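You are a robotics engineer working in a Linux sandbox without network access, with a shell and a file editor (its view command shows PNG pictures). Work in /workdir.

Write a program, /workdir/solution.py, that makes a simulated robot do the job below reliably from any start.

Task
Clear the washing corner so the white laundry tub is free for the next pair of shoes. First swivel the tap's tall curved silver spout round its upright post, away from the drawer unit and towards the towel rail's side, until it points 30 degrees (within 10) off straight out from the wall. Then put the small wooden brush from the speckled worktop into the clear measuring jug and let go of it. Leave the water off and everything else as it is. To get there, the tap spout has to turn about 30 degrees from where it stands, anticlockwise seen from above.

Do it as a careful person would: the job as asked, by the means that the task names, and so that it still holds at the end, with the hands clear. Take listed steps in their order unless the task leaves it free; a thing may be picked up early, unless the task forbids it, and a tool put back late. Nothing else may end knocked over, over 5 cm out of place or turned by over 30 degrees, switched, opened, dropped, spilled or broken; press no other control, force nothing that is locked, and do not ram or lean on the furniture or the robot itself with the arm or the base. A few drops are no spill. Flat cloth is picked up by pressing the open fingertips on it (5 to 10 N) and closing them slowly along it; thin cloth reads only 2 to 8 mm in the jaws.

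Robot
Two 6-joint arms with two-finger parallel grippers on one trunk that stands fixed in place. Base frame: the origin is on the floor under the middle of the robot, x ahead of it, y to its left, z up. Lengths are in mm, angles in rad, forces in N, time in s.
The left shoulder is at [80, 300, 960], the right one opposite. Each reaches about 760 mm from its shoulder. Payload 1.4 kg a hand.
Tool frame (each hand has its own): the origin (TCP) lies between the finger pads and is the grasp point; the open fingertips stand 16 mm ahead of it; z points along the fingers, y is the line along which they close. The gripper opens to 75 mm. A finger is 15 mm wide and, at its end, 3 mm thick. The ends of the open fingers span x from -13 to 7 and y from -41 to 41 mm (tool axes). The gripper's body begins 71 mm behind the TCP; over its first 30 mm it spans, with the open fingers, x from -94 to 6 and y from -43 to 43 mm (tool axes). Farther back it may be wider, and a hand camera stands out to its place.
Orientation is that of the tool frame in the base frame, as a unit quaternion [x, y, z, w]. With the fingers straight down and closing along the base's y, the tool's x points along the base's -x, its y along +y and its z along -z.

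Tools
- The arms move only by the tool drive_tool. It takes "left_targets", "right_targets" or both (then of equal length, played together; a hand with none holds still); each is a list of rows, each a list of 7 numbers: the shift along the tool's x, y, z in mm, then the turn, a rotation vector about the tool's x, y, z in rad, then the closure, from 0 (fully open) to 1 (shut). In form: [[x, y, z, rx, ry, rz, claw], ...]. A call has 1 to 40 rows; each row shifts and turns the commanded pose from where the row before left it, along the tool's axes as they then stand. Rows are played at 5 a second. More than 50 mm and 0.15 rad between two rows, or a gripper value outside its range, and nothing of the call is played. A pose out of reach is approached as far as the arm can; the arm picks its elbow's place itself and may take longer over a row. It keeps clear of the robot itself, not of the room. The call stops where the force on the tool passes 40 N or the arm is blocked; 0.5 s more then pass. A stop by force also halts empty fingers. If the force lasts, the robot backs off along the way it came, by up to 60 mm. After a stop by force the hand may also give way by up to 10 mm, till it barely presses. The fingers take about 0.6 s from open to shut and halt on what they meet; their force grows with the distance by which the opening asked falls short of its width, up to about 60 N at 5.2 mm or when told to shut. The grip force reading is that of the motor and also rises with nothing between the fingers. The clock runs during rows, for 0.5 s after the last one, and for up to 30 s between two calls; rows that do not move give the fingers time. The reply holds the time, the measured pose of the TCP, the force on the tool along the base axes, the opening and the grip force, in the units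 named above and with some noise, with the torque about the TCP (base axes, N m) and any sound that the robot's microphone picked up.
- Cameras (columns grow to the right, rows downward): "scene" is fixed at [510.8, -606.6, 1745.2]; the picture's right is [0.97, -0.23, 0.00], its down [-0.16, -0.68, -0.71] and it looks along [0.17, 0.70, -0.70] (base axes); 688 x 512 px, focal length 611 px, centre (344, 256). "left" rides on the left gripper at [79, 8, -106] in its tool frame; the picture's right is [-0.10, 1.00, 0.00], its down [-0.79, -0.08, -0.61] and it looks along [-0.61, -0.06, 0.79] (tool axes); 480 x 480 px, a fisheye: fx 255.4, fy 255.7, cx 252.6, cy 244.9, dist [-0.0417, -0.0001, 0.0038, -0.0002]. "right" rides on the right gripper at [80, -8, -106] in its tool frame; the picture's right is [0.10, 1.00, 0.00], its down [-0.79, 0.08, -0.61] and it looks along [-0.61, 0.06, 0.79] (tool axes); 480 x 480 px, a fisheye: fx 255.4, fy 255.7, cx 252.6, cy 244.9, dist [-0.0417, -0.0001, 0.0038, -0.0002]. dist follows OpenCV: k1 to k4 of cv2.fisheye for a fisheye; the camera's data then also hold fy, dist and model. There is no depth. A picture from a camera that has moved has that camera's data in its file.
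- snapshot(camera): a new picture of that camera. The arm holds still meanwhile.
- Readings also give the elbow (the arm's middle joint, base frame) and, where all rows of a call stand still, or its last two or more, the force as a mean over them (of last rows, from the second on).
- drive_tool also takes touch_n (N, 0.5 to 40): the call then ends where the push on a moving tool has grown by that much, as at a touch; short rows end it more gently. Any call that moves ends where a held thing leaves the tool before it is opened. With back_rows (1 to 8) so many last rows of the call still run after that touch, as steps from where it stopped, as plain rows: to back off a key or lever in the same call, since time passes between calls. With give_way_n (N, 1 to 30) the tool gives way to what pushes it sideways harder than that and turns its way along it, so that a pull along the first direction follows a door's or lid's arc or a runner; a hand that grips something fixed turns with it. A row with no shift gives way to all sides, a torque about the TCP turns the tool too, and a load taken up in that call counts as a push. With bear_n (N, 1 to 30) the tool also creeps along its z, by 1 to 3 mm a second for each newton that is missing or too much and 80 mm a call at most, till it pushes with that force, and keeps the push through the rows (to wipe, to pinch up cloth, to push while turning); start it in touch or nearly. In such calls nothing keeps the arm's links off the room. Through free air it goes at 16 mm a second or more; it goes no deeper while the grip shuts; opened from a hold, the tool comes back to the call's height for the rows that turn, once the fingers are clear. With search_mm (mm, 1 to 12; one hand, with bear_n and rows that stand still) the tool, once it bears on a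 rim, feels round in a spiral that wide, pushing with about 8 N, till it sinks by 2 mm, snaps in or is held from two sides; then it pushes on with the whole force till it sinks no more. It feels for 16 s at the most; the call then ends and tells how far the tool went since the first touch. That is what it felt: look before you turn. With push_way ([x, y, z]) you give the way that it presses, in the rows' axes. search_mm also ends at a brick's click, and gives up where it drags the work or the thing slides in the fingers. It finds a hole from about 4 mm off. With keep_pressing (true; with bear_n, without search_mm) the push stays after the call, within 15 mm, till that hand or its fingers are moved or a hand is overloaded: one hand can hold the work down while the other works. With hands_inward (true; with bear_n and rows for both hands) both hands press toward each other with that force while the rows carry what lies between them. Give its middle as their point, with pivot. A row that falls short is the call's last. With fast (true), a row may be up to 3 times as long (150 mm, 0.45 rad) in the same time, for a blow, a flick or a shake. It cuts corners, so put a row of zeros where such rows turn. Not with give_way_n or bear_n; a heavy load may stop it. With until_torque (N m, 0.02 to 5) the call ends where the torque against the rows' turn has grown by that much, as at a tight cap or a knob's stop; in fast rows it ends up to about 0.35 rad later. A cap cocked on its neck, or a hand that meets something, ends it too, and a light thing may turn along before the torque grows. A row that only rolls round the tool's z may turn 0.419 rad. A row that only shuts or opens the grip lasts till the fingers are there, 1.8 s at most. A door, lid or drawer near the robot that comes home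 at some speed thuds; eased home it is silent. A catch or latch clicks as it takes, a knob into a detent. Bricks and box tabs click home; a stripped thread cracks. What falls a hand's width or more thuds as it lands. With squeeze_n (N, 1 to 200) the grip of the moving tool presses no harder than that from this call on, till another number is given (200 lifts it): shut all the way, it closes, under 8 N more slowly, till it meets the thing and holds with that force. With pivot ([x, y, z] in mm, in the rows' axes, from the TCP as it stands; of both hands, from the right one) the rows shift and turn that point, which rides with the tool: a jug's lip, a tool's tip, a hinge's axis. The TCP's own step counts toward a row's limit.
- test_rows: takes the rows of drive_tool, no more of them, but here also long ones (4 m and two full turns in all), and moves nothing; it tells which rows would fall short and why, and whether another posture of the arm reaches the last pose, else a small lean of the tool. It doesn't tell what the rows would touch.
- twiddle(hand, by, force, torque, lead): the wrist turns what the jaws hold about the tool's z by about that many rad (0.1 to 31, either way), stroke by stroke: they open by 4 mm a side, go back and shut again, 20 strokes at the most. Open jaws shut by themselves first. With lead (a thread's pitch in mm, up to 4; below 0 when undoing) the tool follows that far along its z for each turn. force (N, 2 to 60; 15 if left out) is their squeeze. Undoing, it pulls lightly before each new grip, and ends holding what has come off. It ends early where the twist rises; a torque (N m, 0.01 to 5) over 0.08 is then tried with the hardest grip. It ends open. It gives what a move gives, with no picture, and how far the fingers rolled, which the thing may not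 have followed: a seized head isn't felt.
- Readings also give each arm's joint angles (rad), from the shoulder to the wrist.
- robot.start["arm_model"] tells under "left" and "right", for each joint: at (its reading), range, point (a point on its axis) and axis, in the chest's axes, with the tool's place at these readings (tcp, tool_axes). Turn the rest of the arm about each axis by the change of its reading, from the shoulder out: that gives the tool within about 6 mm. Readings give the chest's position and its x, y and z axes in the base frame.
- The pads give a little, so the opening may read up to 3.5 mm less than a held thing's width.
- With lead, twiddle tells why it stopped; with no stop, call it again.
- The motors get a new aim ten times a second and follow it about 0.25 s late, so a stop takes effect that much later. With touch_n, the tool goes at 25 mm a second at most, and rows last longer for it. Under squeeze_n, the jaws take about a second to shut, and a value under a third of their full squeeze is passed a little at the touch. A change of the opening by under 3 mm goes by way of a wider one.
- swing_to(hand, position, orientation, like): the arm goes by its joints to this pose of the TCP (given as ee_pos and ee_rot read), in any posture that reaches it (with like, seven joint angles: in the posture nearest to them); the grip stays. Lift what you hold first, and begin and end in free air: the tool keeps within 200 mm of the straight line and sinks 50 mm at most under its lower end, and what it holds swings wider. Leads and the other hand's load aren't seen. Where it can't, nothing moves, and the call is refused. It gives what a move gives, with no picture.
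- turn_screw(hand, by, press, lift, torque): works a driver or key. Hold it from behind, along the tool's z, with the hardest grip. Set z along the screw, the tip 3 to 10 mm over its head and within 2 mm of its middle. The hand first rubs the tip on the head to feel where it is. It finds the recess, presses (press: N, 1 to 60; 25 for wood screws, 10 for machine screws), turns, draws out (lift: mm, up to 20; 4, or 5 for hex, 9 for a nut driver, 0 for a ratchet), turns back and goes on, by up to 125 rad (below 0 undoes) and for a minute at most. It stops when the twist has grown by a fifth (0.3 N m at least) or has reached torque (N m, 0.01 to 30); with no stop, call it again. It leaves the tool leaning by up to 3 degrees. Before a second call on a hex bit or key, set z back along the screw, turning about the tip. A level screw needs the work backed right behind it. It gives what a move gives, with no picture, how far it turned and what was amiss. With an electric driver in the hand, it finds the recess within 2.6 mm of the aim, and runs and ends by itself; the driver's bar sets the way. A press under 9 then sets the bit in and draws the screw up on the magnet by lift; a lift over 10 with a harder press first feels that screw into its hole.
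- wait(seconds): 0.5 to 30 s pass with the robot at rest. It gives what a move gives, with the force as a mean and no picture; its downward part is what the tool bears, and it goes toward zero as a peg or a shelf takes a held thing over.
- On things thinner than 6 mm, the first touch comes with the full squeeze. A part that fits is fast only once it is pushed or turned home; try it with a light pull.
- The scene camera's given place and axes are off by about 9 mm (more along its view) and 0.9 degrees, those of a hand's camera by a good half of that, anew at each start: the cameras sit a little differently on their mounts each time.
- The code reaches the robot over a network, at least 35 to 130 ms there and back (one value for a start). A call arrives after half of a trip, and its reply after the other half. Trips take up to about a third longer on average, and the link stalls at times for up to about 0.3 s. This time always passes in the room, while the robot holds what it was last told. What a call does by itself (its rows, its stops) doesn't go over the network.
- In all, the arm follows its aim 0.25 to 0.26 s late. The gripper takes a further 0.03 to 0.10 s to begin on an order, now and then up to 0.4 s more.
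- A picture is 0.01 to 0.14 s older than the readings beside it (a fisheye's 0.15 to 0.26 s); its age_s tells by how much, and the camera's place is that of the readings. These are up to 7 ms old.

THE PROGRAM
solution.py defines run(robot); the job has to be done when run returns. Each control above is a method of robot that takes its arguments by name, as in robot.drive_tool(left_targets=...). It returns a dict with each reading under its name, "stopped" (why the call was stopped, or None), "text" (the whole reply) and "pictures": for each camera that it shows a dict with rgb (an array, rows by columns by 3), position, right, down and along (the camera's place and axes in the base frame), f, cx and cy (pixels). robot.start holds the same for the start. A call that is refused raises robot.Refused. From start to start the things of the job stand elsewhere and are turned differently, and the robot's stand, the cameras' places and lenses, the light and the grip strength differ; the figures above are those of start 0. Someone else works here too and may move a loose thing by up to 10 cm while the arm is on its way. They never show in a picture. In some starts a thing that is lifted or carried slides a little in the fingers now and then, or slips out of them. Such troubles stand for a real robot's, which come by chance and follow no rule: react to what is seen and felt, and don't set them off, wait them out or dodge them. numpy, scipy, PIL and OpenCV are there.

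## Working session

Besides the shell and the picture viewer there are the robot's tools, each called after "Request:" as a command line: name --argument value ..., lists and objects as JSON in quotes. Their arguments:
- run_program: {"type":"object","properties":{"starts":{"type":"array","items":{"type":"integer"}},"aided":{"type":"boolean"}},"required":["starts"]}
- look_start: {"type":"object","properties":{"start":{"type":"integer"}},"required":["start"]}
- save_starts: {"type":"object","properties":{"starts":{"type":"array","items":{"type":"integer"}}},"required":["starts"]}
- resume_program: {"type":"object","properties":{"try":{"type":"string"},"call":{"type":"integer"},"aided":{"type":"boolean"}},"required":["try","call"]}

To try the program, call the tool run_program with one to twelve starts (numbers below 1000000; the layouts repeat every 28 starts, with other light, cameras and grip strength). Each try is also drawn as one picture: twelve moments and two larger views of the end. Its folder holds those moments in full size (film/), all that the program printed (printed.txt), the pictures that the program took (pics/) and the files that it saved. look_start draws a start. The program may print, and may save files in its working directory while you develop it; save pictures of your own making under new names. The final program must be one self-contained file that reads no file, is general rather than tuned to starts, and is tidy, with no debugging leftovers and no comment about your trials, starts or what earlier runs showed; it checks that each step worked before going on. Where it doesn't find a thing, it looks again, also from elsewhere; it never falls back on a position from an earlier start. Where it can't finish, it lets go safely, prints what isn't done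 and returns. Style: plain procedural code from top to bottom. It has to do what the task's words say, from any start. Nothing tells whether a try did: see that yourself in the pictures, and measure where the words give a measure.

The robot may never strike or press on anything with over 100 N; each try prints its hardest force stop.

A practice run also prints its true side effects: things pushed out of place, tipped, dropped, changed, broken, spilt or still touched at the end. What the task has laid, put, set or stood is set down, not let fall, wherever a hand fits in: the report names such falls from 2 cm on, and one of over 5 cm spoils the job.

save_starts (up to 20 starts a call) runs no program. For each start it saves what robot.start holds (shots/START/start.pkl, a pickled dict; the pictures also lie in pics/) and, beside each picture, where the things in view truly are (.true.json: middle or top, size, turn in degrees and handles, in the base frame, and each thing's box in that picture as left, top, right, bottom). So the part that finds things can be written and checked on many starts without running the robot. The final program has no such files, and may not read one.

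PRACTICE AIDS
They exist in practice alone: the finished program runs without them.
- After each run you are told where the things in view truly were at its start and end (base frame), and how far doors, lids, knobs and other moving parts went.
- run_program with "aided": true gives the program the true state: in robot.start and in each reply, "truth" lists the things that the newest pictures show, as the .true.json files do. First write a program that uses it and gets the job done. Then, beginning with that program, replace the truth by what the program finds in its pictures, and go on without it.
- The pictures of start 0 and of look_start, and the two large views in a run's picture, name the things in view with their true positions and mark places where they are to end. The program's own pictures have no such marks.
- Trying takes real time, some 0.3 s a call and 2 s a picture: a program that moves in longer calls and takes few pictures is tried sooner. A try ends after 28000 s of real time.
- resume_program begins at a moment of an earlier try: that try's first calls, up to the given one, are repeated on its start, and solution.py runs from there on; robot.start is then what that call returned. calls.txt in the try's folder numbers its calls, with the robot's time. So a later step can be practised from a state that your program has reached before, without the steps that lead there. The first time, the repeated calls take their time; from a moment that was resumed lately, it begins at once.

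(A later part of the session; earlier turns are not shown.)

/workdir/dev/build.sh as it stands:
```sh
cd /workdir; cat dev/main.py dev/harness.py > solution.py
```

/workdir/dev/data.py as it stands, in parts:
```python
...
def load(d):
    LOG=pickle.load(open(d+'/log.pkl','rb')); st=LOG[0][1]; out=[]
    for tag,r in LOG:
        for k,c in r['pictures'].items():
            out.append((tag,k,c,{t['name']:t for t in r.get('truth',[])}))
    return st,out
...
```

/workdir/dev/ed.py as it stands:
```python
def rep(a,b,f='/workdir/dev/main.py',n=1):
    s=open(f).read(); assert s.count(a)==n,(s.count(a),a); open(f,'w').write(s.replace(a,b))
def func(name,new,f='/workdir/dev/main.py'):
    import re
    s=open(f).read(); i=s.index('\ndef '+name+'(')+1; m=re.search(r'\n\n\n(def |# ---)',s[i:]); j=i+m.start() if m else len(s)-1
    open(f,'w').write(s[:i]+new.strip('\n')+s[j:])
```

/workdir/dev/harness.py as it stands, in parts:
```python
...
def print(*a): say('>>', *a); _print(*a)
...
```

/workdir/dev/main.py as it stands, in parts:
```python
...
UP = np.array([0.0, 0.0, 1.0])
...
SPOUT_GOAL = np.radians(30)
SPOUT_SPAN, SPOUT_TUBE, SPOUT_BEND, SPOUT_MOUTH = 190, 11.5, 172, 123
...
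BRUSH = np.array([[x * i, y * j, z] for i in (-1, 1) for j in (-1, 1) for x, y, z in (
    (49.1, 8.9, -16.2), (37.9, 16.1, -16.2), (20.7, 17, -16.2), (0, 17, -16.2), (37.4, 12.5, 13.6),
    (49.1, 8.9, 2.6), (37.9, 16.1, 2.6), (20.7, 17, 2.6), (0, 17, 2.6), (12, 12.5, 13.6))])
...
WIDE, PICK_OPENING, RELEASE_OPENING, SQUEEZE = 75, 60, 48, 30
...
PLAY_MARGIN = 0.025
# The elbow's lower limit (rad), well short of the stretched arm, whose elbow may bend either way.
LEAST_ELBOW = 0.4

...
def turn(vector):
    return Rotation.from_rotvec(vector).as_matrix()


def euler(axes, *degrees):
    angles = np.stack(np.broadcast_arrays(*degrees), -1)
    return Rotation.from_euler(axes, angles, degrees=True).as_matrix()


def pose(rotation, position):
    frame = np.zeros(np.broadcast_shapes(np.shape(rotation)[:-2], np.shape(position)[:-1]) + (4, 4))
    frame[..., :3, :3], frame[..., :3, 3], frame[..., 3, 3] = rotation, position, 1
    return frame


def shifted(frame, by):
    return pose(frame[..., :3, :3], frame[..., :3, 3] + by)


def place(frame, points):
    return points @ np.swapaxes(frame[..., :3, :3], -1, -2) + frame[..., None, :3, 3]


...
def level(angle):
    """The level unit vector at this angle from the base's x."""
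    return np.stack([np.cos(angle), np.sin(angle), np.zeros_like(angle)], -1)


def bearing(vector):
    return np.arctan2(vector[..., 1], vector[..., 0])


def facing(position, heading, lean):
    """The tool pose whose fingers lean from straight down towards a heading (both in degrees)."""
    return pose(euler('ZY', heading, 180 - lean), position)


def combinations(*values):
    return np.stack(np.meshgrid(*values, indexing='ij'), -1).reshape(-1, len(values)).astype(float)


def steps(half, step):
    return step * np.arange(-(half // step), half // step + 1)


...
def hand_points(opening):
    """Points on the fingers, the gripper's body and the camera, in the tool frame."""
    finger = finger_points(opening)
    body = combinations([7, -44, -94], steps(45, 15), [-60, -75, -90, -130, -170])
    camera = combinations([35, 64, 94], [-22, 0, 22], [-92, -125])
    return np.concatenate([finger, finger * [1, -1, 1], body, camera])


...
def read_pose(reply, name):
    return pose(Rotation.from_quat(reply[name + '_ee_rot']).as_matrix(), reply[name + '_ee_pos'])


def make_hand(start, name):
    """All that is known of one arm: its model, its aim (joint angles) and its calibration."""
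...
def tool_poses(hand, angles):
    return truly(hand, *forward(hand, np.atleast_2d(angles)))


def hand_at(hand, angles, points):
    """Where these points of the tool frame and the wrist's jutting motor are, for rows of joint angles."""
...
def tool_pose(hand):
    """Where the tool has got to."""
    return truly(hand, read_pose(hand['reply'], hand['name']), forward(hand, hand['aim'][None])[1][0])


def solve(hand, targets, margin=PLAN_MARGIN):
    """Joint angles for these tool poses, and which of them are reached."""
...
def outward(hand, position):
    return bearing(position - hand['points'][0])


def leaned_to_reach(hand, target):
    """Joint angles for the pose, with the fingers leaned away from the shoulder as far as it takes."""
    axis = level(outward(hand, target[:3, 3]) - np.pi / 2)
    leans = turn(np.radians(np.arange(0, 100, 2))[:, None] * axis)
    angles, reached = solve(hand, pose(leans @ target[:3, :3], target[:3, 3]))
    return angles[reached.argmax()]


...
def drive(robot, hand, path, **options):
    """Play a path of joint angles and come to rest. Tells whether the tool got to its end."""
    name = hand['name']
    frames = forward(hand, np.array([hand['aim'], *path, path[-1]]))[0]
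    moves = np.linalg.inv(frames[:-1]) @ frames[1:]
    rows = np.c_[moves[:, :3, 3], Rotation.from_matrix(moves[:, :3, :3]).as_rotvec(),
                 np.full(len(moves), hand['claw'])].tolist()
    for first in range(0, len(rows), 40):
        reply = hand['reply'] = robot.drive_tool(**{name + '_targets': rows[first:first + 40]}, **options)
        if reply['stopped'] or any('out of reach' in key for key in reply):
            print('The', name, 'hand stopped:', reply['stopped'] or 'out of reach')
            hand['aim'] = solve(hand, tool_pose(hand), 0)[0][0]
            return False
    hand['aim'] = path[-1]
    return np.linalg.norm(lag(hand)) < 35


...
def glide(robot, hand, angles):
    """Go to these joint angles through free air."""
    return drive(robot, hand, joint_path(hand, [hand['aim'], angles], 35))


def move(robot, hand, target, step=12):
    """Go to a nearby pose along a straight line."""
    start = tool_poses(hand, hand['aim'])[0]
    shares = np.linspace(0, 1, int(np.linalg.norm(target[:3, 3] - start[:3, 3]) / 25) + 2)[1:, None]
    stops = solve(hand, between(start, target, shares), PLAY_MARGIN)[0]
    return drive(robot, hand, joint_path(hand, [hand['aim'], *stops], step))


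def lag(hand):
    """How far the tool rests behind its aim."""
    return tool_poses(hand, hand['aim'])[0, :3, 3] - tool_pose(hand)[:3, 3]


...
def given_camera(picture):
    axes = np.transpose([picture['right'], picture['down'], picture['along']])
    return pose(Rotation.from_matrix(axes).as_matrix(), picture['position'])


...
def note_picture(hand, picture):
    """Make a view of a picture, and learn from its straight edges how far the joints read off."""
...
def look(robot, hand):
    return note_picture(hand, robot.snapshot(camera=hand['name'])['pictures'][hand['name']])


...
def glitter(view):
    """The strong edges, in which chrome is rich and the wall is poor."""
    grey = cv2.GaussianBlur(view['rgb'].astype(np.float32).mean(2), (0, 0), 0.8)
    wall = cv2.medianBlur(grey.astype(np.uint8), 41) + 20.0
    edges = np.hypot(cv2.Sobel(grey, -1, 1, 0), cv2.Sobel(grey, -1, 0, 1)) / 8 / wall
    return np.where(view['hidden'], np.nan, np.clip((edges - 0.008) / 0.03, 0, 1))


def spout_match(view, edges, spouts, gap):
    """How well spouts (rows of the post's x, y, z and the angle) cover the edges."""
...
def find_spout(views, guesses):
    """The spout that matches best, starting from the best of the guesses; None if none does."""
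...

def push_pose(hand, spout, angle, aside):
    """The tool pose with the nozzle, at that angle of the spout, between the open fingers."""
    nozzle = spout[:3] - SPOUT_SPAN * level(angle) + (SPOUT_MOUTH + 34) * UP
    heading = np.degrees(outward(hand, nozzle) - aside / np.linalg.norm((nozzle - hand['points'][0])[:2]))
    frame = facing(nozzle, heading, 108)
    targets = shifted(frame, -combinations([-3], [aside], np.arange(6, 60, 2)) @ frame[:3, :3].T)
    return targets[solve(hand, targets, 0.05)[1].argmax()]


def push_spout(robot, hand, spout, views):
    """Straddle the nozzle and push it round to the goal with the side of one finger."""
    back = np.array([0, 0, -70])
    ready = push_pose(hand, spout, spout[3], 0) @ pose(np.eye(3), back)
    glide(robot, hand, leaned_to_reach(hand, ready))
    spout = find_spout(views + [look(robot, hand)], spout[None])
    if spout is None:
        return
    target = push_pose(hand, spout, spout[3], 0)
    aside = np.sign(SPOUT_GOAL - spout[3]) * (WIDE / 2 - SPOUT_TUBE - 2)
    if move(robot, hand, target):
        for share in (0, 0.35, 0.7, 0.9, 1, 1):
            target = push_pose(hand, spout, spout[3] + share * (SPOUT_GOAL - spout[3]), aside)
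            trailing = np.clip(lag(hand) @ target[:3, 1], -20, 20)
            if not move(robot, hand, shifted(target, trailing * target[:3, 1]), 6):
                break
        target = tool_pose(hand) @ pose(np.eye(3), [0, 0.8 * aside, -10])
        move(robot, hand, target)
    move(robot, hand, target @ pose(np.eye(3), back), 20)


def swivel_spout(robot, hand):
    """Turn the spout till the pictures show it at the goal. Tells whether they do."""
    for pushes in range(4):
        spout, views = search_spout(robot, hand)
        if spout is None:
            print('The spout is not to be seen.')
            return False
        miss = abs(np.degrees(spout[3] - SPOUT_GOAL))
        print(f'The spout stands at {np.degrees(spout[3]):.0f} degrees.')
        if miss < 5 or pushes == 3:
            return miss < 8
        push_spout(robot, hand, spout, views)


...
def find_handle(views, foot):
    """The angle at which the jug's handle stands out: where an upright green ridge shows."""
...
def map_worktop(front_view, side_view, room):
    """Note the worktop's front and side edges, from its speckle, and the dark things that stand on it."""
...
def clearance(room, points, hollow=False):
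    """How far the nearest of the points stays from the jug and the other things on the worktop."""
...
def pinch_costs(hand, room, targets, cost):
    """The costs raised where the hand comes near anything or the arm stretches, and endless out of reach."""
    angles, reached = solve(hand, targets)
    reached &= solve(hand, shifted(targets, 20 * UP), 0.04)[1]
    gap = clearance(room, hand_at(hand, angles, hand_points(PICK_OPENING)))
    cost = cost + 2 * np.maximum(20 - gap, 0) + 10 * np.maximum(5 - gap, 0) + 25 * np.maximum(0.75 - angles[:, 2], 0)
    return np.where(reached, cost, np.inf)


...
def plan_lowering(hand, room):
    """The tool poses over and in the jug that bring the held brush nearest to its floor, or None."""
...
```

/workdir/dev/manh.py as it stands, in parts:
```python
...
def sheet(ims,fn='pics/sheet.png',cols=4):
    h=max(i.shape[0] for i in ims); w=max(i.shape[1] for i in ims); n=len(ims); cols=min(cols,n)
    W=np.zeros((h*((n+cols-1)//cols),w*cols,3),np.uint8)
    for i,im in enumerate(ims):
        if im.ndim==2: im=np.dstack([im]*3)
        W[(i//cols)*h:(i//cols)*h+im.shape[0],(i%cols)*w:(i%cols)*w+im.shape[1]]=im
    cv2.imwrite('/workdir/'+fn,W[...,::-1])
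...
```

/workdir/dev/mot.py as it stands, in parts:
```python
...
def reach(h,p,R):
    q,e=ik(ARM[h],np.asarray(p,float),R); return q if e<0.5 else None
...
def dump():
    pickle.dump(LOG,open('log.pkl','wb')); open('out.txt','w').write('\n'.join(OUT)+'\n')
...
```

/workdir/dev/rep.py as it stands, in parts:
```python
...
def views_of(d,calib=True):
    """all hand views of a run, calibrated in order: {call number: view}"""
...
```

View /workdir/pics/sheet.png

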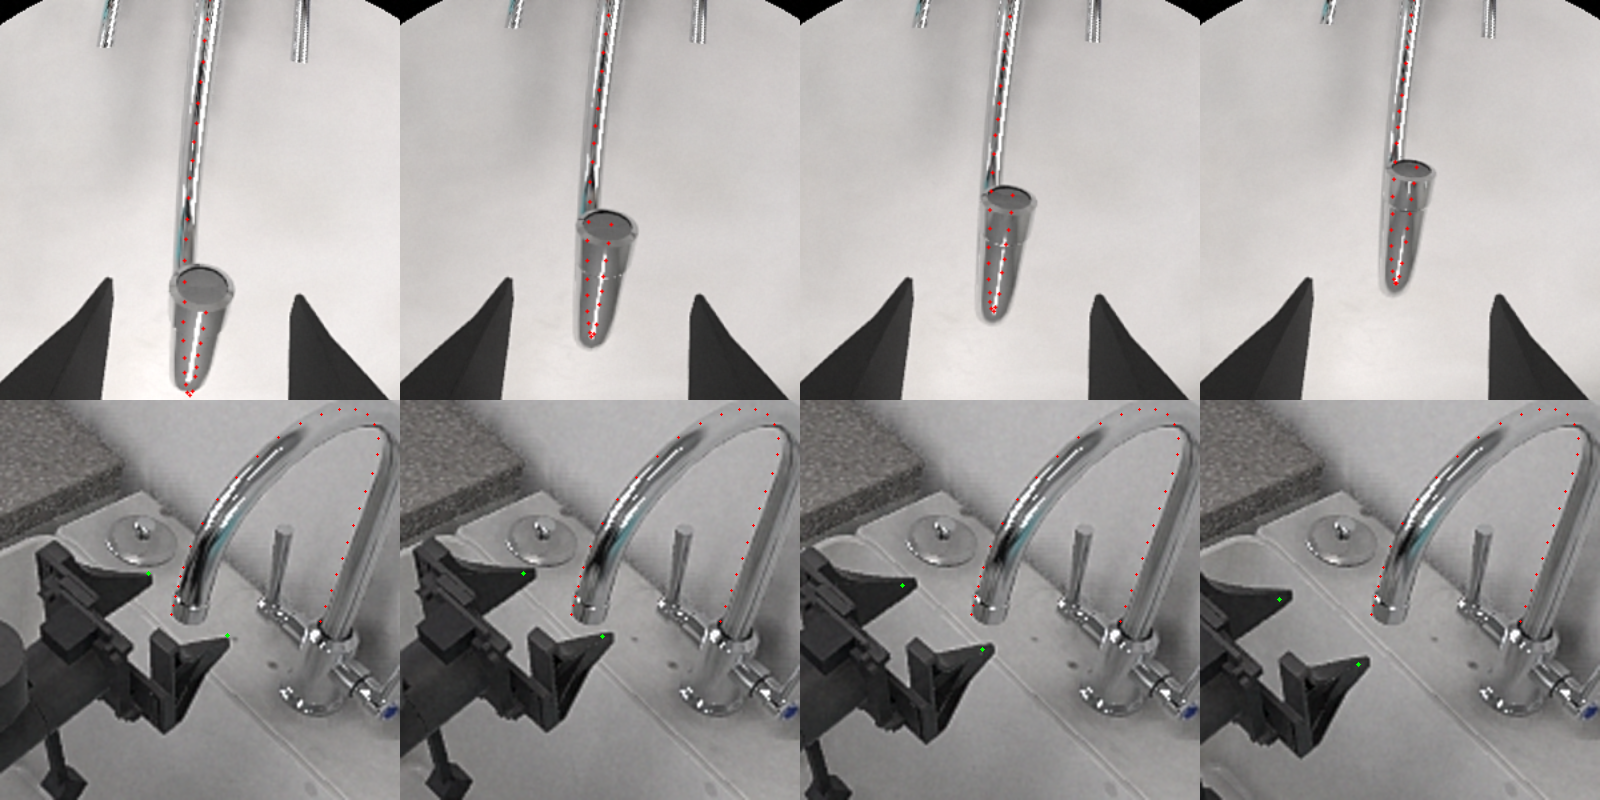

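```bash
cd /workdir && cat > solution.py <<'E'
import numpy as np, pickle
def run(robot):
    L=[]
    def snap(r):
        L.append((r,robot.snapshot(camera='right'),robot.snapshot(camera='scene')))
        print(np.round(r['right_ee_pos']),np.array(r['right_joint angles'])[[1,3,4]],np.round(r['right_elbow']))
    robot.drive_tool(right_targets=[[0,0,0,0,0,0,0]]*2)
    for d in (40,10,6,5,4,3,2,2,2,2):
        n=6
        r=robot.drive_tool(right_targets=[[0.08*d/n,0,d/n,0,0,0,0]]*n+[[0]*7]*2)
        print(r['stopped'],[r[k] for k in r if 'reach' in k])
        snap(robot.wait(seconds=0.5))
    pickle.dump(L,open('l.pkl','wb'))
E
```

```text
(no output)
```

Request:
resume_program --try "runs/013_start77" --call 12

```text
start 77: the program ran to its end; ended at 52 s after 41 calls; force stops 0; side effects: none; picture: runs/017_start77/film.png
truly, at the start (base frame, mm): tap spout middle [917.0, -250.0, 1130.0], turned to 0.0 degrees (shut 0.0, open 60.0); suede brush middle [503.0, 182.0, 885.0], turned -90.0 degrees; measuring jug middle [680.0, 238.0, 942.0], turned -178.0 degrees; kettle switch middle [623.0, 419.0, 908.0], turned to 0.0 degrees (shut 0.0, open 14.0); top drawer middle [692.0, 360.0, 744.0], slid to 0.0 (shut 0.0, open 445.0); kettle base middle [679.0, 516.0, 881.0], turned -60.0 degrees; kettle middle [695.0, 488.0, 984.0], turned -60.0 degrees; kettle lid middle [681.0, 513.0, 1085.0], turned to -0.0 degrees (shut 0.0, open 82.0); second drawer middle [692.0, 360.0, 609.0], slid to 0.0 (shut 0.0, open 445.0)
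truly, at the end (base frame, mm): tap spout middle [917.0, -250.0, 1130.0], turned to 0.0 degrees (shut 0.0, open 60.0); suede brush middle [503.0, 182.0, 885.0], turned -90.0 degrees; measuring jug middle [680.0, 238.0, 942.0], turned -178.0 degrees; hot tap middle [995.0, -186.0, 931.0], turned to 0.0 degrees (shut 0.0, open 85.0); cold tap middle [995.0, -314.0, 931.0], turned to -0.0 degrees (shut 0.0, open 85.0); kettle lid middle [681.0, 513.0, 1085.0], turned to -0.0 degrees (shut 0.0, open 82.0); kettle switch middle [623.0, 419.0, 908.0], turned to 0.0 degrees (shut 0.0, open 14.0); kettle middle [695.0, 488.0, 984.0], turned -60.0 degrees; plug middle [992.0, -30.0, 873.0], turned -90.0 degrees; kettle base middle [679.0, 516.0, 881.0], turned -60.0 degrees
truly, parts that move: tap spout turns from 0 (shut) to 60 (open) degrees: 0 at the start, 0 to 0 on the way, 0 at the end; kettle switch turns from 0 (shut) to 14 (open) degrees: 0 at the start, 0 to 0 on the way, 0 at the end; top drawer slides from 0 (shut) to 445 (open) mm: 0 at the start, 0 to 0 on the way, 0 at the end; kettle lid turns from 0 (shut) to 82 (open) degrees: -0 at the start, -0 to -0 on the way, -0 at the end; second drawer slides from 0 (shut) to 445 (open) mm: 0 at the start, 0 to 0 on the way, 0 at the end; hot tap turns from 0 (shut) to 85 (open) degrees: 0 at the start, 0 to 0 on the way, 0 at the end; cold tap turns from 0 (shut) to 85 (open) degrees: -0 at the start, -0 to -0 on the way, -0 at the end
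None []
[ 795. -250. 1056.] [ 1.028  0.993 -0.679] [ 306. -285. 1096.]
None []
[ 806. -250. 1058.] [ 1.089  0.867 -0.616] [ 313. -285. 1082.]
None []
[ 812. -250. 1058.] [ 1.129  0.789 -0.579] [ 318. -284. 1073.]
None []
[ 816. -249. 1059.] [ 1.164  0.716 -0.541] [ 322. -284. 1064.]
None []
[ 821. -249. 1060.] [ 1.201  0.641 -0.501] [ 326. -284. 1055.]
None []
[ 824. -248. 1059.] [ 1.244  0.553 -0.456] [ 330. -283. 1045.]
None []
[ 827. -248. 1052.] [ 1.278  0.499 -0.419] [ 332. -283. 1036.]
None []
[ 830. -248. 1042.] [ 1.312  0.459 -0.396] [ 335. -283. 1028.]
None []
[ 833. -248. 1037.] [ 1.379  0.337 -0.339] [ 339. -283. 1010.]
None []
[ 830. -248. 1066.] [ 1.36   0.307 -0.333] [ 338. -283. 1015.]
```

```bash
cd /workdir/dev && cat > t44.py <<'E'
from rep import *
V,H,L=views_of('/workdir/runs/013_start77'); h=H['right']
def fit1(v,g):
    e=glitter(v); S=g+np.c_[combinations(steps(40,2),steps(10,2),steps(30,2)),np.zeros(41*11*31)]
    sc=spout_match(v,e,S,5); return S[sc.argmax()][:3]-g[:3]
sc=[]
g=np.r_[995,-250,940,0.]
for r,a,b in pickle.load(open('/workdir/runs/017_start77/l.pkl','rb')):
    h['reply']=r; h['aim']=np.array(r['right_joint angles'])[[0,1,3,4,5,6]]
    v=note_picture(h,a['pictures']['right']); e=fit1(v,g); print(round(h['aim'][2],2),'twist',np.degrees(h['sightings'][-1][1]),'read',v['read'][:3,3],'model',v['tool'][:3,3],'true',v['tool'][:3,3]-e)
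    sc.append(b['pictures']['scene']['rgb'][200:512,140:560])
cv2.imwrite('/workdir/pics/sheet.png',np.vstack([np.hstack([sc[i] for i in (0,3,5)]),np.hstack([sc[i] for i in (7,8,9)])])[...,::-1])
E
python3 t44.py
```

```text
0.99 twist [-3.  -5.8 -1. ] read [ 795.3 -250.  1055.7] model [ 773.3 -250.8 1082.3] true [ 767.3 -250.8 1066.3]
0.87 twist [-2.9 -5.4 -0.7] read [ 806.2 -249.6 1057.7] model [ 784.1 -250.3 1084.4] true [ 772.1 -250.3 1064.4]
0.79 twist [-3.1 -5.7 -1.5] read [ 812.1 -249.6 1057.7] model [ 789.9 -250.4 1084.5] true [ 773.9 -250.4 1060.5]
0.72 twist [-3.2 -5.3 -1.8] read [ 816.7 -249.2 1058.3] model [ 794.5 -250.4 1085.1] true [ 774.5 -250.4 1055.1]
0.64 twist [-3.  -4.4  0.6] read [ 821.  -249.5 1059.3] model [ 798.8 -250.4 1086.1] true [ 794.8 -248.4 1098.1]
0.55 twist [-3.2 -5.7 -1. ] read [ 824.9 -248.3 1059. ] model [ 802.5 -249.3 1085.8] true [ 788.5 -249.3 1069.8]
0.5 twist [-3.  -4.9 -2. ] read [ 827.8 -247.9 1052.1] model [ 806.  -249.1 1078.8] true [ 788.  -249.1 1060.8]
0.46 twist [-2.9 -5.1 -1.9] read [ 830.1 -248.  1041.2] model [ 808.7 -249.3 1067.9] true [ 780.7 -249.3 1039.9]
0.34 twist [-3.  -4.8 -0.1] read [ 833.2 -248.  1036.7] model [ 811.8 -249.1 1063.3] true [ 771.8 -251.1 1041.3]
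0.31 twist [-3.  -5.2 -1.2] read [ 830.3 -248.1 1065.5] model [ 807.9 -249.3 1092. ] true [ 781.9 -249.3 1064. ]
```

View /workdir/pics/sheet.png

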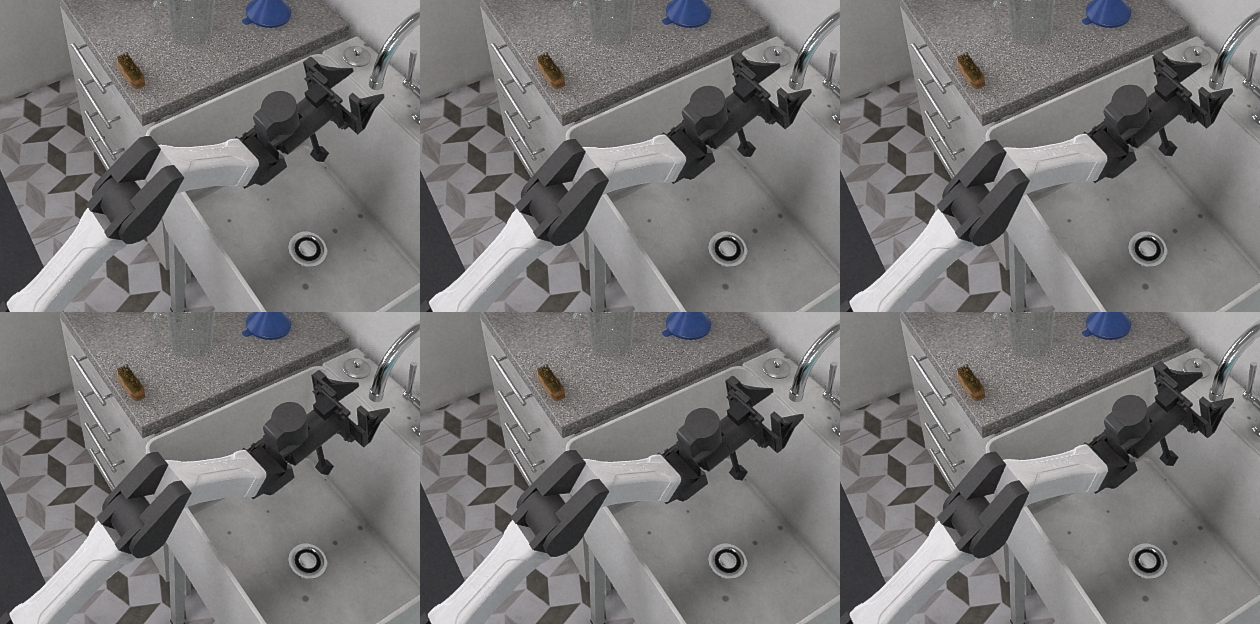

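```bash
cd /workdir/dev && cat > t45.py <<'E'
from rep import *
def track(d):
    D=pickle.load(open(d+'/l.pkl','rb')); js=D[0][2]['pictures']['scene']; C=given_camera(js)
    def sp(P):
        l=(np.asarray(P,float)-C[:3,3])@C[:3,:3]; return (l[...,:2]/l[...,2:]*js['f']+[js['cx'],js['cy']])
    T0=read_pose(D[0][0],'right'); P0=place(T0,np.array([[-15,-45,-30.]]))[0]+[-10,0,10]; u0=sp(P0)
    g=lambda b: cv2.resize(cv2.cvtColor(b['pictures']['scene']['rgb'],cv2.COLOR_RGB2GRAY),None,fx=4,fy=4,interpolation=cv2.INTER_CUBIC).clip(0,110)
    x,y=(u0*4).astype(int); tpl=g(D[0][2])[y-70:y+70,x-70:x+70]
    Jm=np.c_[sp(P0+[1,0,0])-u0,sp(P0+[0,0,1])-u0]; Jy=sp(P0+[0,1,0])-u0
    for r,a,b in D:
        m=cv2.matchTemplate(g(b)[y-270:y+270,x-270:x+270],tpl,cv2.TM_CCOEFF_NORMED); i=np.unravel_index(m.argmax(),m.shape)
        dr=np.array(r['right_ee_pos'])-T0[:3,3]
        dx=np.linalg.solve(Jm,(np.array(i[::-1])-200)/4-Jy*dr[1])
        print(round(r['right_joint angles'][3],2),'read move',dr[[0,2]],'true move',dx,round(m.max(),2))
track(sys.argv[1])
E
python3 t45.py ../runs/017_start77; grep -h "check_grip" ../runs/01[0-3]*/out.txt | sed 's/.*offs//' | awk 'NR%4==0' | head -40 | tr '\n' ' '; for d in ../runs/01[1-3]*; do [ -f $d/out.txt ] && echo $d $(grep -E "^ +#1[0-9] .* r " $d/out.txt | sed -n '2p;8p' | sed 's/.* r *[0-9]* //; s/F.*//' | tr -d '\n') $(grep "TRUTH tap" $d/out.txt | tail -1 | awk '{print $NF}'); done
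```

```text
0.99 read move [0. 0.] true move [ 0. -0.] 1.0
0.87 read move [10.8  2.3] true move [9.4 2.7] 0.99
0.79 read move [16.7  1.9] true move [14.   2.6] 0.99
0.72 read move [21.4  2.6] true move [18.   2.3] 0.98
0.64 read move [25.5  3.8] true move [20.1  3.2] 0.98
0.55 read move [29.4  3.4] true move [22.3  0.7] 0.98
0.5 read move [32.1 -3.5] true move [22.8 -5.7] 0.96
0.46 read move [ 34.6 -14.3] true move [ 21.8 -15.7] 0.93
0.34 read move [ 37.8 -19. ] true move [  8.5 -23.9] 0.95
0.31 read move [34.6  9.7] true move [23.5  5.8] 0.98
 [ 0.7 -0.  -0.  -0.4 -0.3  0.6]  [-0.8  0.   0.   0.   0.9  0.3]  [ 0.  -0.1 -0.1 -1.8  1.   2.8]  [0.1 0.4 0.4 4.6 0.1 3. ]  [ 0.1 -0.1 -0.1 -1.6  1.2  2.6]  [0.1 0.1 0.1 1.1 0.4 1.9]  [ 0.2  0.1  0.1  1.3  0.4 -1. ]  [ 0.5  0.1  0.1  1.4  0.4 -0.7]  [ 0.8  0.1  0.1  1.6  1.9 -2.4]  [ 0.1  0.1  0.1  1.5 -0.6 -2.3]  [-0.8 -0.1 -0.1 -1.4  0.1 -0.6]  [ 0.  -0.1 -0.1 -1.7  1.3  2.6]  [ 0.2 -0.  -0.  -0.4  1.9  1.3]  [-0.5  0.3  0.3  3.4 -0.9  3.2]  [ 0.1 -0.1 -0.1 -1.1 -0.5 -1.2]  [ 0.2 -0.1 -0.1 -1.4  0.9  4.5]  [ 0.3  0.2  0.2  2.   0.2 -1.5]  [-0.4  0.2  0.2  2.2 -0.5 -2.9]  [ 0.3  0.1  0.1  1.   1.7 -2.1]  [ 0.2 -0.1 -0.1 -1.  -0.2  0.2]  [ 0.3 -0.1 -0.1 -0.8 -0.1  0.1]  [-0.5  0.2  0.2  2.1 -3.   0.3]  [-0.3 -0.2 -0.2 -2.7  0.5 -0. ]  [-0.1  0.1  0.1  1.1  1.5 -0.4]  [-0.4  0.2  0.2  2.3 -3.  -1.2]  [-0.  -0.3 -0.3 -3.3  0.3  0.2]  [-0.4  0.1  0.1  0.8 -0.6 -0.3] ../runs/011_start18 [ 798. -350. 1099.] [ 744. -389. 1064.] 27.8
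../runs/011_start57 [ 798. -352. 1103.] [ 745. -388. 1068.] 27.2
../runs/011_start60 [ 786. -300. 1113.] [ 735. -344. 1080.] 28.0
../runs/011_start61 [ 812. -354. 1087.] [ 745. -394. 1048.] 29.2
../runs/011_start62 [ 797. -351. 1104.] [ 746. -388. 1070.] 27.7
../runs/011_start64 [ 808. -303. 1088.] [ 751. -344. 1050.] 27.7
../runs/011_start65 [ 788. -350. 1108.] [ 739. -386. 1072.] 28.2
../runs/011_start66 [ 807. -298. 1098.] [ 749. -342. 1061.] 27.9
../runs/012_start57 [ 792. -298. 1103.] [ 813. -416. 1104.] 27.6
../runs/012_start65 [ 787. -298. 1111.] [ 808. -413. 1113.] 28.0
../runs/012_start67 [ 790. -352. 1102.] [ 805. -467. 1100.] 28.4
../runs/012_start68 [ 793. -293. 1105.] [ 814. -408. 1106.] 27.7
../runs/012_start69 [ 786. -300. 1122.] [ 810. -418. 1119.] 26.7
../runs/012_start70 [ 789. -349. 1108.] [ 805. -463. 1108.] 27.2
../runs/013_start71 [ 788. -297. 1109.] [ 810. -413. 1111.] 27.8
../runs/013_start72 [ 797. -297. 1099.] [ 815. -414. 1099.] 28.6
../runs/013_start73 [ 798. -300. 1098.] [ 815. -418. 1096.] 29.3
../runs/013_start75 [ 785. -299. 1112.] [ 807. -417. 1113.] 27.5
../runs/013_start76 [ 800. -248. 1093.] [ 823. -364. 1092.] 28.7
../runs/013_start77 [ 826. -250. 1048.] [ 828. -367. 1046.] 17.1
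../runs/013_start79 [ 781. -298. 1116.] [ 804. -415. 1118.] 28.4
../runs/013_start80 [ 798. -298. 1100.] [ 815. -414. 1098.] 28.1
../runs/013_start81 [ 793. -300. 1101.] [ 815. -416. 1101.] 28.3
../runs/013_start82 [ 788. -250. 1105.] [ 813. -368. 1106.] 28.5
../runs/013_start83 [ 787. -297. 1110.] [ 811. -413. 1110.] 28.4
```

```bash
cd /workdir/dev
cat > t46.py <<'E'
from rep import *
import tracemalloc,json,resource
def peak(name,f,*a):
    tracemalloc.start(); t=time.process_time(); r=f(*a); print(name,'%.0f MB %.1fs'%(tracemalloc.get_traced_memory()[1]/1e6,time.process_time()-t)); tracemalloc.stop(); return r
V,H,L=views_of('/workdir/runs/012_start70'); h=H['left']
print('rss',resource.getrusage(0).ru_maxrss/1e3)
cs=[c for c in V if V[c]['hand']=='left']; print(cs)
for c in cs[:7]: peak('twist %d'%c,room_twist,V[c])
j=json.load(open('/workdir/runs/013_start78/pics/054_left.json')); j['rgb']=cv2.imread('/workdir/runs/013_start78/pics/054_left.png')[...,::-1].copy()
v=peak('note78',note_picture,dict(h,sightings=[]),j); peak('outline78',brush_outline,v)
views=[V[c] for c in cs[1:4]]
foot,s=peak('jug',find_jug,views,np.array([680,170,870.]),250)
room={'top':870,'jug':foot,'handle':find_handle(views,foot)}; map_worktop(views[0],views[1],room)
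x,y,z=H['right']['points'][1]
g=combinations(x + np.arange(700, 1050, 25), y + steps(240, 15), z + steps(60, 30),np.radians(np.arange(-30, 76, 15)))
peak('spout',find_spout,[V[8],V[10]],g)
h['grip']=pose(euler('Y',51),[-15.9,0,25.3]); peak('setdown',plan_set_down,h,room)
h['grip']=pose(euler('Y',-23),[29.5,0,12.7]); peak('lowering',plan_lowering,h,room)
peak('pinch',plan_pinch,h,room,pose(np.eye(3),[520,20,885]),28)
print('rss',resource.getrusage(0).ru_maxrss/1e3)
E
python3 t46.py
```

```text
rss 240.004
[6, 27, 29, 31, 36, 39, 44, 52, 54, 56, 61, 64, 68, 72, 74, 85, 87, 89]
twist 6 31 MB 0.1s
twist 27 53 MB 0.1s
twist 29 30 MB 0.1s
twist 31 49 MB 0.1s
twist 36 45 MB 0.1s
twist 39 43 MB 0.1s
twist 44 42 MB 0.1s
note78 41 MB 0.1s
outline78 12 MB 0.1s
jug 42 MB 0.3s
spout 106 MB 0.5sTraceback (most recent call last):
  File "/workdir/dev/t46.py", line 17, in <module>
    h['grip']=pose(euler('Y',51),[-15.9,0,25.3]); peak('setdown',plan_set_down,h,room)
                                                  ~~~~^^^^^^^^^^^^^^^^^^^^^^^^^^^^^^^^
  File "/workdir/dev/t46.py", line 4, in peak
    tracemalloc.start(); t=time.process_time(); r=f(*a); print(name,'%.0f MB %.1fs'%(tracemalloc.get_traced_memory()[1]/1e6,time.process_time()-t)); tracemalloc.stop(); return r
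                                                  ~^^^^
  File "/workdir/dev/main.py", line 898, in plan_set_down
    rotation = pinch_turn(end, roll, np.degrees(np.arctan2(along[2], along[0])))
                                                           ~~~~~^^^
IndexError: index 2 is out of bounds for axis 0 with size 1
```

```bash
cd /workdir/dev && sed -i "s/euler('Y',51)/turn([0,0.89,0])/; s/euler('Y',-23)/turn([0,-0.4,0])/" t46.py && python3 t46.py | tail -5
```

```text
spout 106 MB 0.5s
setdown 1278 MB 4.6s
lowering 169 MB 2.5s
pinch 155 MB 1.1s
rss 1405.352
```

```bash
cd /workdir/dev && cp main.py main_v2.py && cat > p6.py <<'E'
from ed import *
rep("LEAST_ELBOW = 0.4","LEAST_ELBOW = 0.5")
rep("# The elbow's lower limit (rad), well short of the stretched arm, whose elbow may bend either way.",
    "# The elbow's lower limit (rad), well short of the stretched arm, which no longer follows its aim.")
rep("""            hand['aim'] = solve(hand, tool_pose(hand), 0)[0][0]
""","""            hand['reply'] = robot.wait(seconds=1)
            hand['aim'] = solve(hand, tool_pose(hand), -0.02)[0][0]
""")
rep("""    gap = clearance(room, hand_at(hand, angles, hand_points(PICK_OPENING)))
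""","""    gap = np.concatenate([clearance(room, hand_at(hand, batch, hand_points(PICK_OPENING)))
                          for batch in np.array_split(angles, len(angles) // 300 + 1)])
""")
func('push_pose','''def push_pose(hand, spout, angle, side):
    """The tool pose whose left (1) or right (-1) finger touches the nozzle at that angle; 0 straddles it.

    Where the arm is too short to bring the pad there, the wrist turns aside and the fingertip does it.
    """
    nozzle = spout[:3] - SPOUT_SPAN * level(angle) + (SPOUT_MOUTH + 34) * UP
    depth, swing = combinations(np.arange(6, 60), [0, 4, 8, 12]).T
    half_chord = np.sqrt(SPOUT_TUBE ** 2 - np.clip(depth - 12, 0, SPOUT_TUBE) ** 2)
    aside = side * (WIDE / 2 - half_chord - 1)
    heading = outward(hand, nozzle) - aside / np.linalg.norm((nozzle - hand['points'][0])[:2])
    targets = (facing(nozzle, np.degrees(heading) - side * swing, 109)
               @ pose(np.eye(3), np.c_[np.full(len(depth), 3), -aside, -depth]))
    return targets[solve(hand, targets, 0.05)[1].argmax()]
''')
func('push_spout','''def push_spout(robot, hand, spout, views):
    """Straddle the nozzle and push it round to the goal with one finger."""
    back = pose(np.eye(3), [0, 0, -70])
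    glide(robot, hand, leaned_to_reach(hand, push_pose(hand, spout, spout[3], 0) @ back))
    spout = find_spout(views + [look(robot, hand)], spout[None])
    if spout is None:
        return
    target = push_pose(hand, spout, spout[3], 0)
    side = np.sign(SPOUT_GOAL - spout[3])
    if move(robot, hand, target, 8):
        for share in (0, 0.35, 0.7, 0.9, 1, 1):
            target = push_pose(hand, spout, spout[3] + share * (SPOUT_GOAL - spout[3]), side)
            across = level(outward(hand, target[:3, 3]) + np.pi / 2)
            if not move(robot, hand, shifted(target, np.clip(lag(hand) @ across, -20, 20) * across), 6):
                break
        target = tool_poses(hand, hand['aim'])[0] @ pose(np.eye(3), [0, 20 * side, -15])
        move(robot, hand, target, 4)
    move(robot, hand, target @ back)
''')
rep("return miss < 8\n","return miss < 9\n")
E
python3 p6.py && cat > t47.py <<'E'
from rep import *
V,H,L=views_of('/workdir/runs/013_start77'); h=H['right']; off=h['offsets'].copy()
for name,o in (('77',off),('0',0*off),('-77',-off)):
    h['offsets']=o
    for y in (-250,-350):
        for a in (0,21,30):
            s=np.r_[995,y,940,0.]; T=push_pose(h,s,np.radians(a),1); q=solve(h,T,0.04)[0][0]
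            noz=s[:3]-190*level(np.radians(a)); tip=place(T,np.array([[7,37.5,16.]]))[0]
            print(name,y,a,'tip-nozzle',tip-noz,'head %.0f'%np.degrees(bearing(T[:3,2])),'elbow %.2f'%q[2])
h=H['left']
room={'top':870,'corner':np.array([400,-200]),'free':np.full((250,380),200.),'handle':0.}
h['grip']=pose(turn([0,-0.4,0]),[29.5,0,12.7])
for least in (0.4,0.5):
    h['limits'][2,0]=least
    for name,o in (('77',off),('0',0*off),('-77',-off)):
        h['offsets']=o; out=[]
        for foot in ((630,200),(677,44),(728,90),(770,60)):
            room['jug']=np.r_[foot,870.]; r=plan_lowering(h,room)
            out.append(None if r is None else (round(place(r[1]@h['grip'],BRUSH)[:,2].min()-874),round(np.degrees(np.arccos(-r[1][2,2])))))
        print(least,name,out)
E
python3 t47.py
```

```text
77 -250 0 tip-nozzle [ 12.3  12.9 150.8] head 2 elbow 0.58
77 -250 21 tip-nozzle [  5.7  11.5 147.9] head -7 elbow 0.55
77 -250 30 tip-nozzle [ -7.8   2.4 143.6] head -10 elbow 0.56
77 -350 0 tip-nozzle [ 13.9  11.2 150.8] head -6 elbow 0.57
77 -350 21 tip-nozzle [ -1.7   5.2 145.3] head -19 elbow 0.55
77 -350 30 tip-nozzle [-17.7   8.  139.7] head -21 elbow 0.56
0 -250 0 tip-nozzle [ 12.3  12.9 150.8] head 2 elbow 0.89
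0 -250 21 tip-nozzle [ 13.4  11.8 150.8] head -3 elbow 0.74
0 -250 30 tip-nozzle [ 11.7  10.8 149.8] head -9 elbow 0.55
0 -350 0 tip-nozzle [ 13.9  11.2 150.8] head -6 elbow 0.89
0 -350 21 tip-nozzle [ 14.8   9.9 150.8] head -11 elbow 0.57
0 -350 30 tip-nozzle [  1.    8.2 145.9] head -17 elbow 0.56
-77 -250 0 tip-nozzle [ 12.3  12.9 150.8] head 2 elbow 1.11
-77 -250 21 tip-nozzle [ 13.4  11.8 150.8] head -3 elbow 1.00
-77 -250 30 tip-nozzle [ 13.8  11.3 150.8] head -5 elbow 0.85
-77 -350 0 tip-nozzle [ 13.9  11.2 150.8] head -6 elbow 1.11
-77 -350 21 tip-nozzle [ 14.8   9.9 150.8] head -11 elbow 0.91
-77 -350 30 tip-nozzle [ 15.1   9.5 150.8] head -12 elbow 0.67
0.4 77 [(25, 48), (58, 68), (64, 76), (73, 84)]
0.4 0 [(21, 40), (54, 64), (61, 72), (72, 80)]
0.4 -77 [(21, 40), (46, 60), (58, 64), (68, 76)]
0.5 77 [(25, 48), (58, 68), (64, 76), (73, 84)]
0.5 0 [(21, 40), (54, 64), (61, 72), (72, 80)]
0.5 -77 [(21, 40), (50, 60), (58, 68), (68, 76)]
```

Request:
save_starts --starts '[87,91,95,98,115,119,123,126,143,147,151,154,171,175,179,182,199,203,207,210]'

```text
shots/87: start.pkl, pics/000_scene.true.json, pics/000_right.true.json, pics/000_left.true.json
shots/91: start.pkl, pics/000_scene.true.json, pics/000_right.true.json, pics/000_left.true.json
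shots/95: start.pkl, pics/000_scene.true.json, pics/000_right.true.json, pics/000_left.true.json
shots/98: start.pkl, pics/000_scene.true.json, pics/000_right.true.json, pics/000_left.true.json
shots/115: start.pkl, pics/000_scene.true.json, pics/000_right.true.json, pics/000_left.true.json
shots/119: start.pkl, pics/000_scene.true.json, pics/000_right.true.json, pics/000_left.true.json
shots/123: start.pkl, pics/000_scene.true.json, pics/000_right.true.json, pics/000_left.true.json
shots/126: start.pkl, pics/000_scene.true.json, pics/000_right.true.json, pics/000_left.true.json
shots/143: start.pkl, pics/000_scene.true.json, pics/000_right.true.json, pics/000_left.true.json
shots/147: start.pkl, pics/000_scene.true.json, pics/000_right.true.json, pics/000_left.true.json
shots/151: start.pkl, pics/000_scene.true.json, pics/000_right.true.json, pics/000_left.true.json
shots/154: start.pkl, pics/000_scene.true.json, pics/000_right.true.json, pics/000_left.true.json
shots/171: start.pkl, pics/000_scene.true.json, pics/000_right.true.json, pics/000_left.true.json
shots/175: start.pkl, pics/000_scene.true.json, pics/000_right.true.json, pics/000_left.true.json
shots/179: start.pkl, pics/000_scene.true.json, pics/000_right.true.json, pics/000_left.true.json
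shots/182: start.pkl, pics/000_scene.true.json, pics/000_right.true.json, pics/000_left.true.json
shots/199: start.pkl, pics/000_scene.true.json, pics/000_right.true.json, pics/000_left.true.json
shots/203: start.pkl, pics/000_scene.true.json, pics/000_right.true.json, pics/000_left.true.json
shots/207: start.pkl, pics/000_scene.true.json, pics/000_right.true.json, pics/000_left.true.json
shots/210: start.pkl, pics/000_scene.true.json, pics/000_right.true.json, pics/000_left.true.json
```

```bash
cd /workdir/dev && sh build.sh && cat > t48.py <<'E'
from rep import *
import glob
for f in sorted(glob.glob('/workdir/shots/*/start.pkl'),key=lambda f:int(f.split('/')[-2])):
    n=int(f.split('/')[-2])
    if n<int(sys.argv[1]): continue
    st=pickle.load(open(f,'rb')); H=[make_hand(st,k) for k in ('right','left')]
    print(n,n%28,*[(h['offsets']@h['rest slopes'][:,:3])[:2].round() for h in H],end=' | ')
E
python3 t48.py 40
```

```text
87 3 [-8. -1.] [-1.  1.] | 91 7 [3. 5.] [ 9. -0.] | 95 11 [-2. -2.] [9. 0.] | 98 14 [-4.  2.] [ 9. -0.] | 115 3 [-5. -0.] [0. 2.] | 119 7 [2. 5.] [5. 0.] | 123 11 [ 0. -3.] [ 8. -4.] | 126 14 [-5.  2.] [10.  1.] | 143 3 [-10.   1.] [ 1. -0.] | 147 7 [2. 6.] [8. 1.] | 151 11 [-2. -1.] [ 8. -1.] | 154 14 [-6.  2.] [9. 0.] | 171 3 [-7.  0.] [-2. -1.] | 175 7 [2. 5.] [ 6. -0.] | 179 11 [-1. -2.] [10. -5.] | 182 14 [-5.  3.] [ 8. -3.] | 199 3 [-8. -2.] [-1. -1.] | 203 7 [2. 5.] [ 8. -0.] | 207 11 [ 1. -2.] [9. 0.] | 210 14 [-5.  1.] [7. 1.] | 
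```

```bash
cd /workdir && sh dev/build.sh && grep -n "LEAST_ELBOW =\|half_chord\|array_split" solution.py
```

```text
31:LEAST_ELBOW = 0.5
485:    half_chord = np.sqrt(SPOUT_TUBE ** 2 - np.clip(depth - 12, 0, SPOUT_TUBE) ** 2)
486:    aside = side * (WIDE / 2 - half_chord - 1)
825:                          for batch in np.array_split(angles, len(angles) // 300 + 1)])
```

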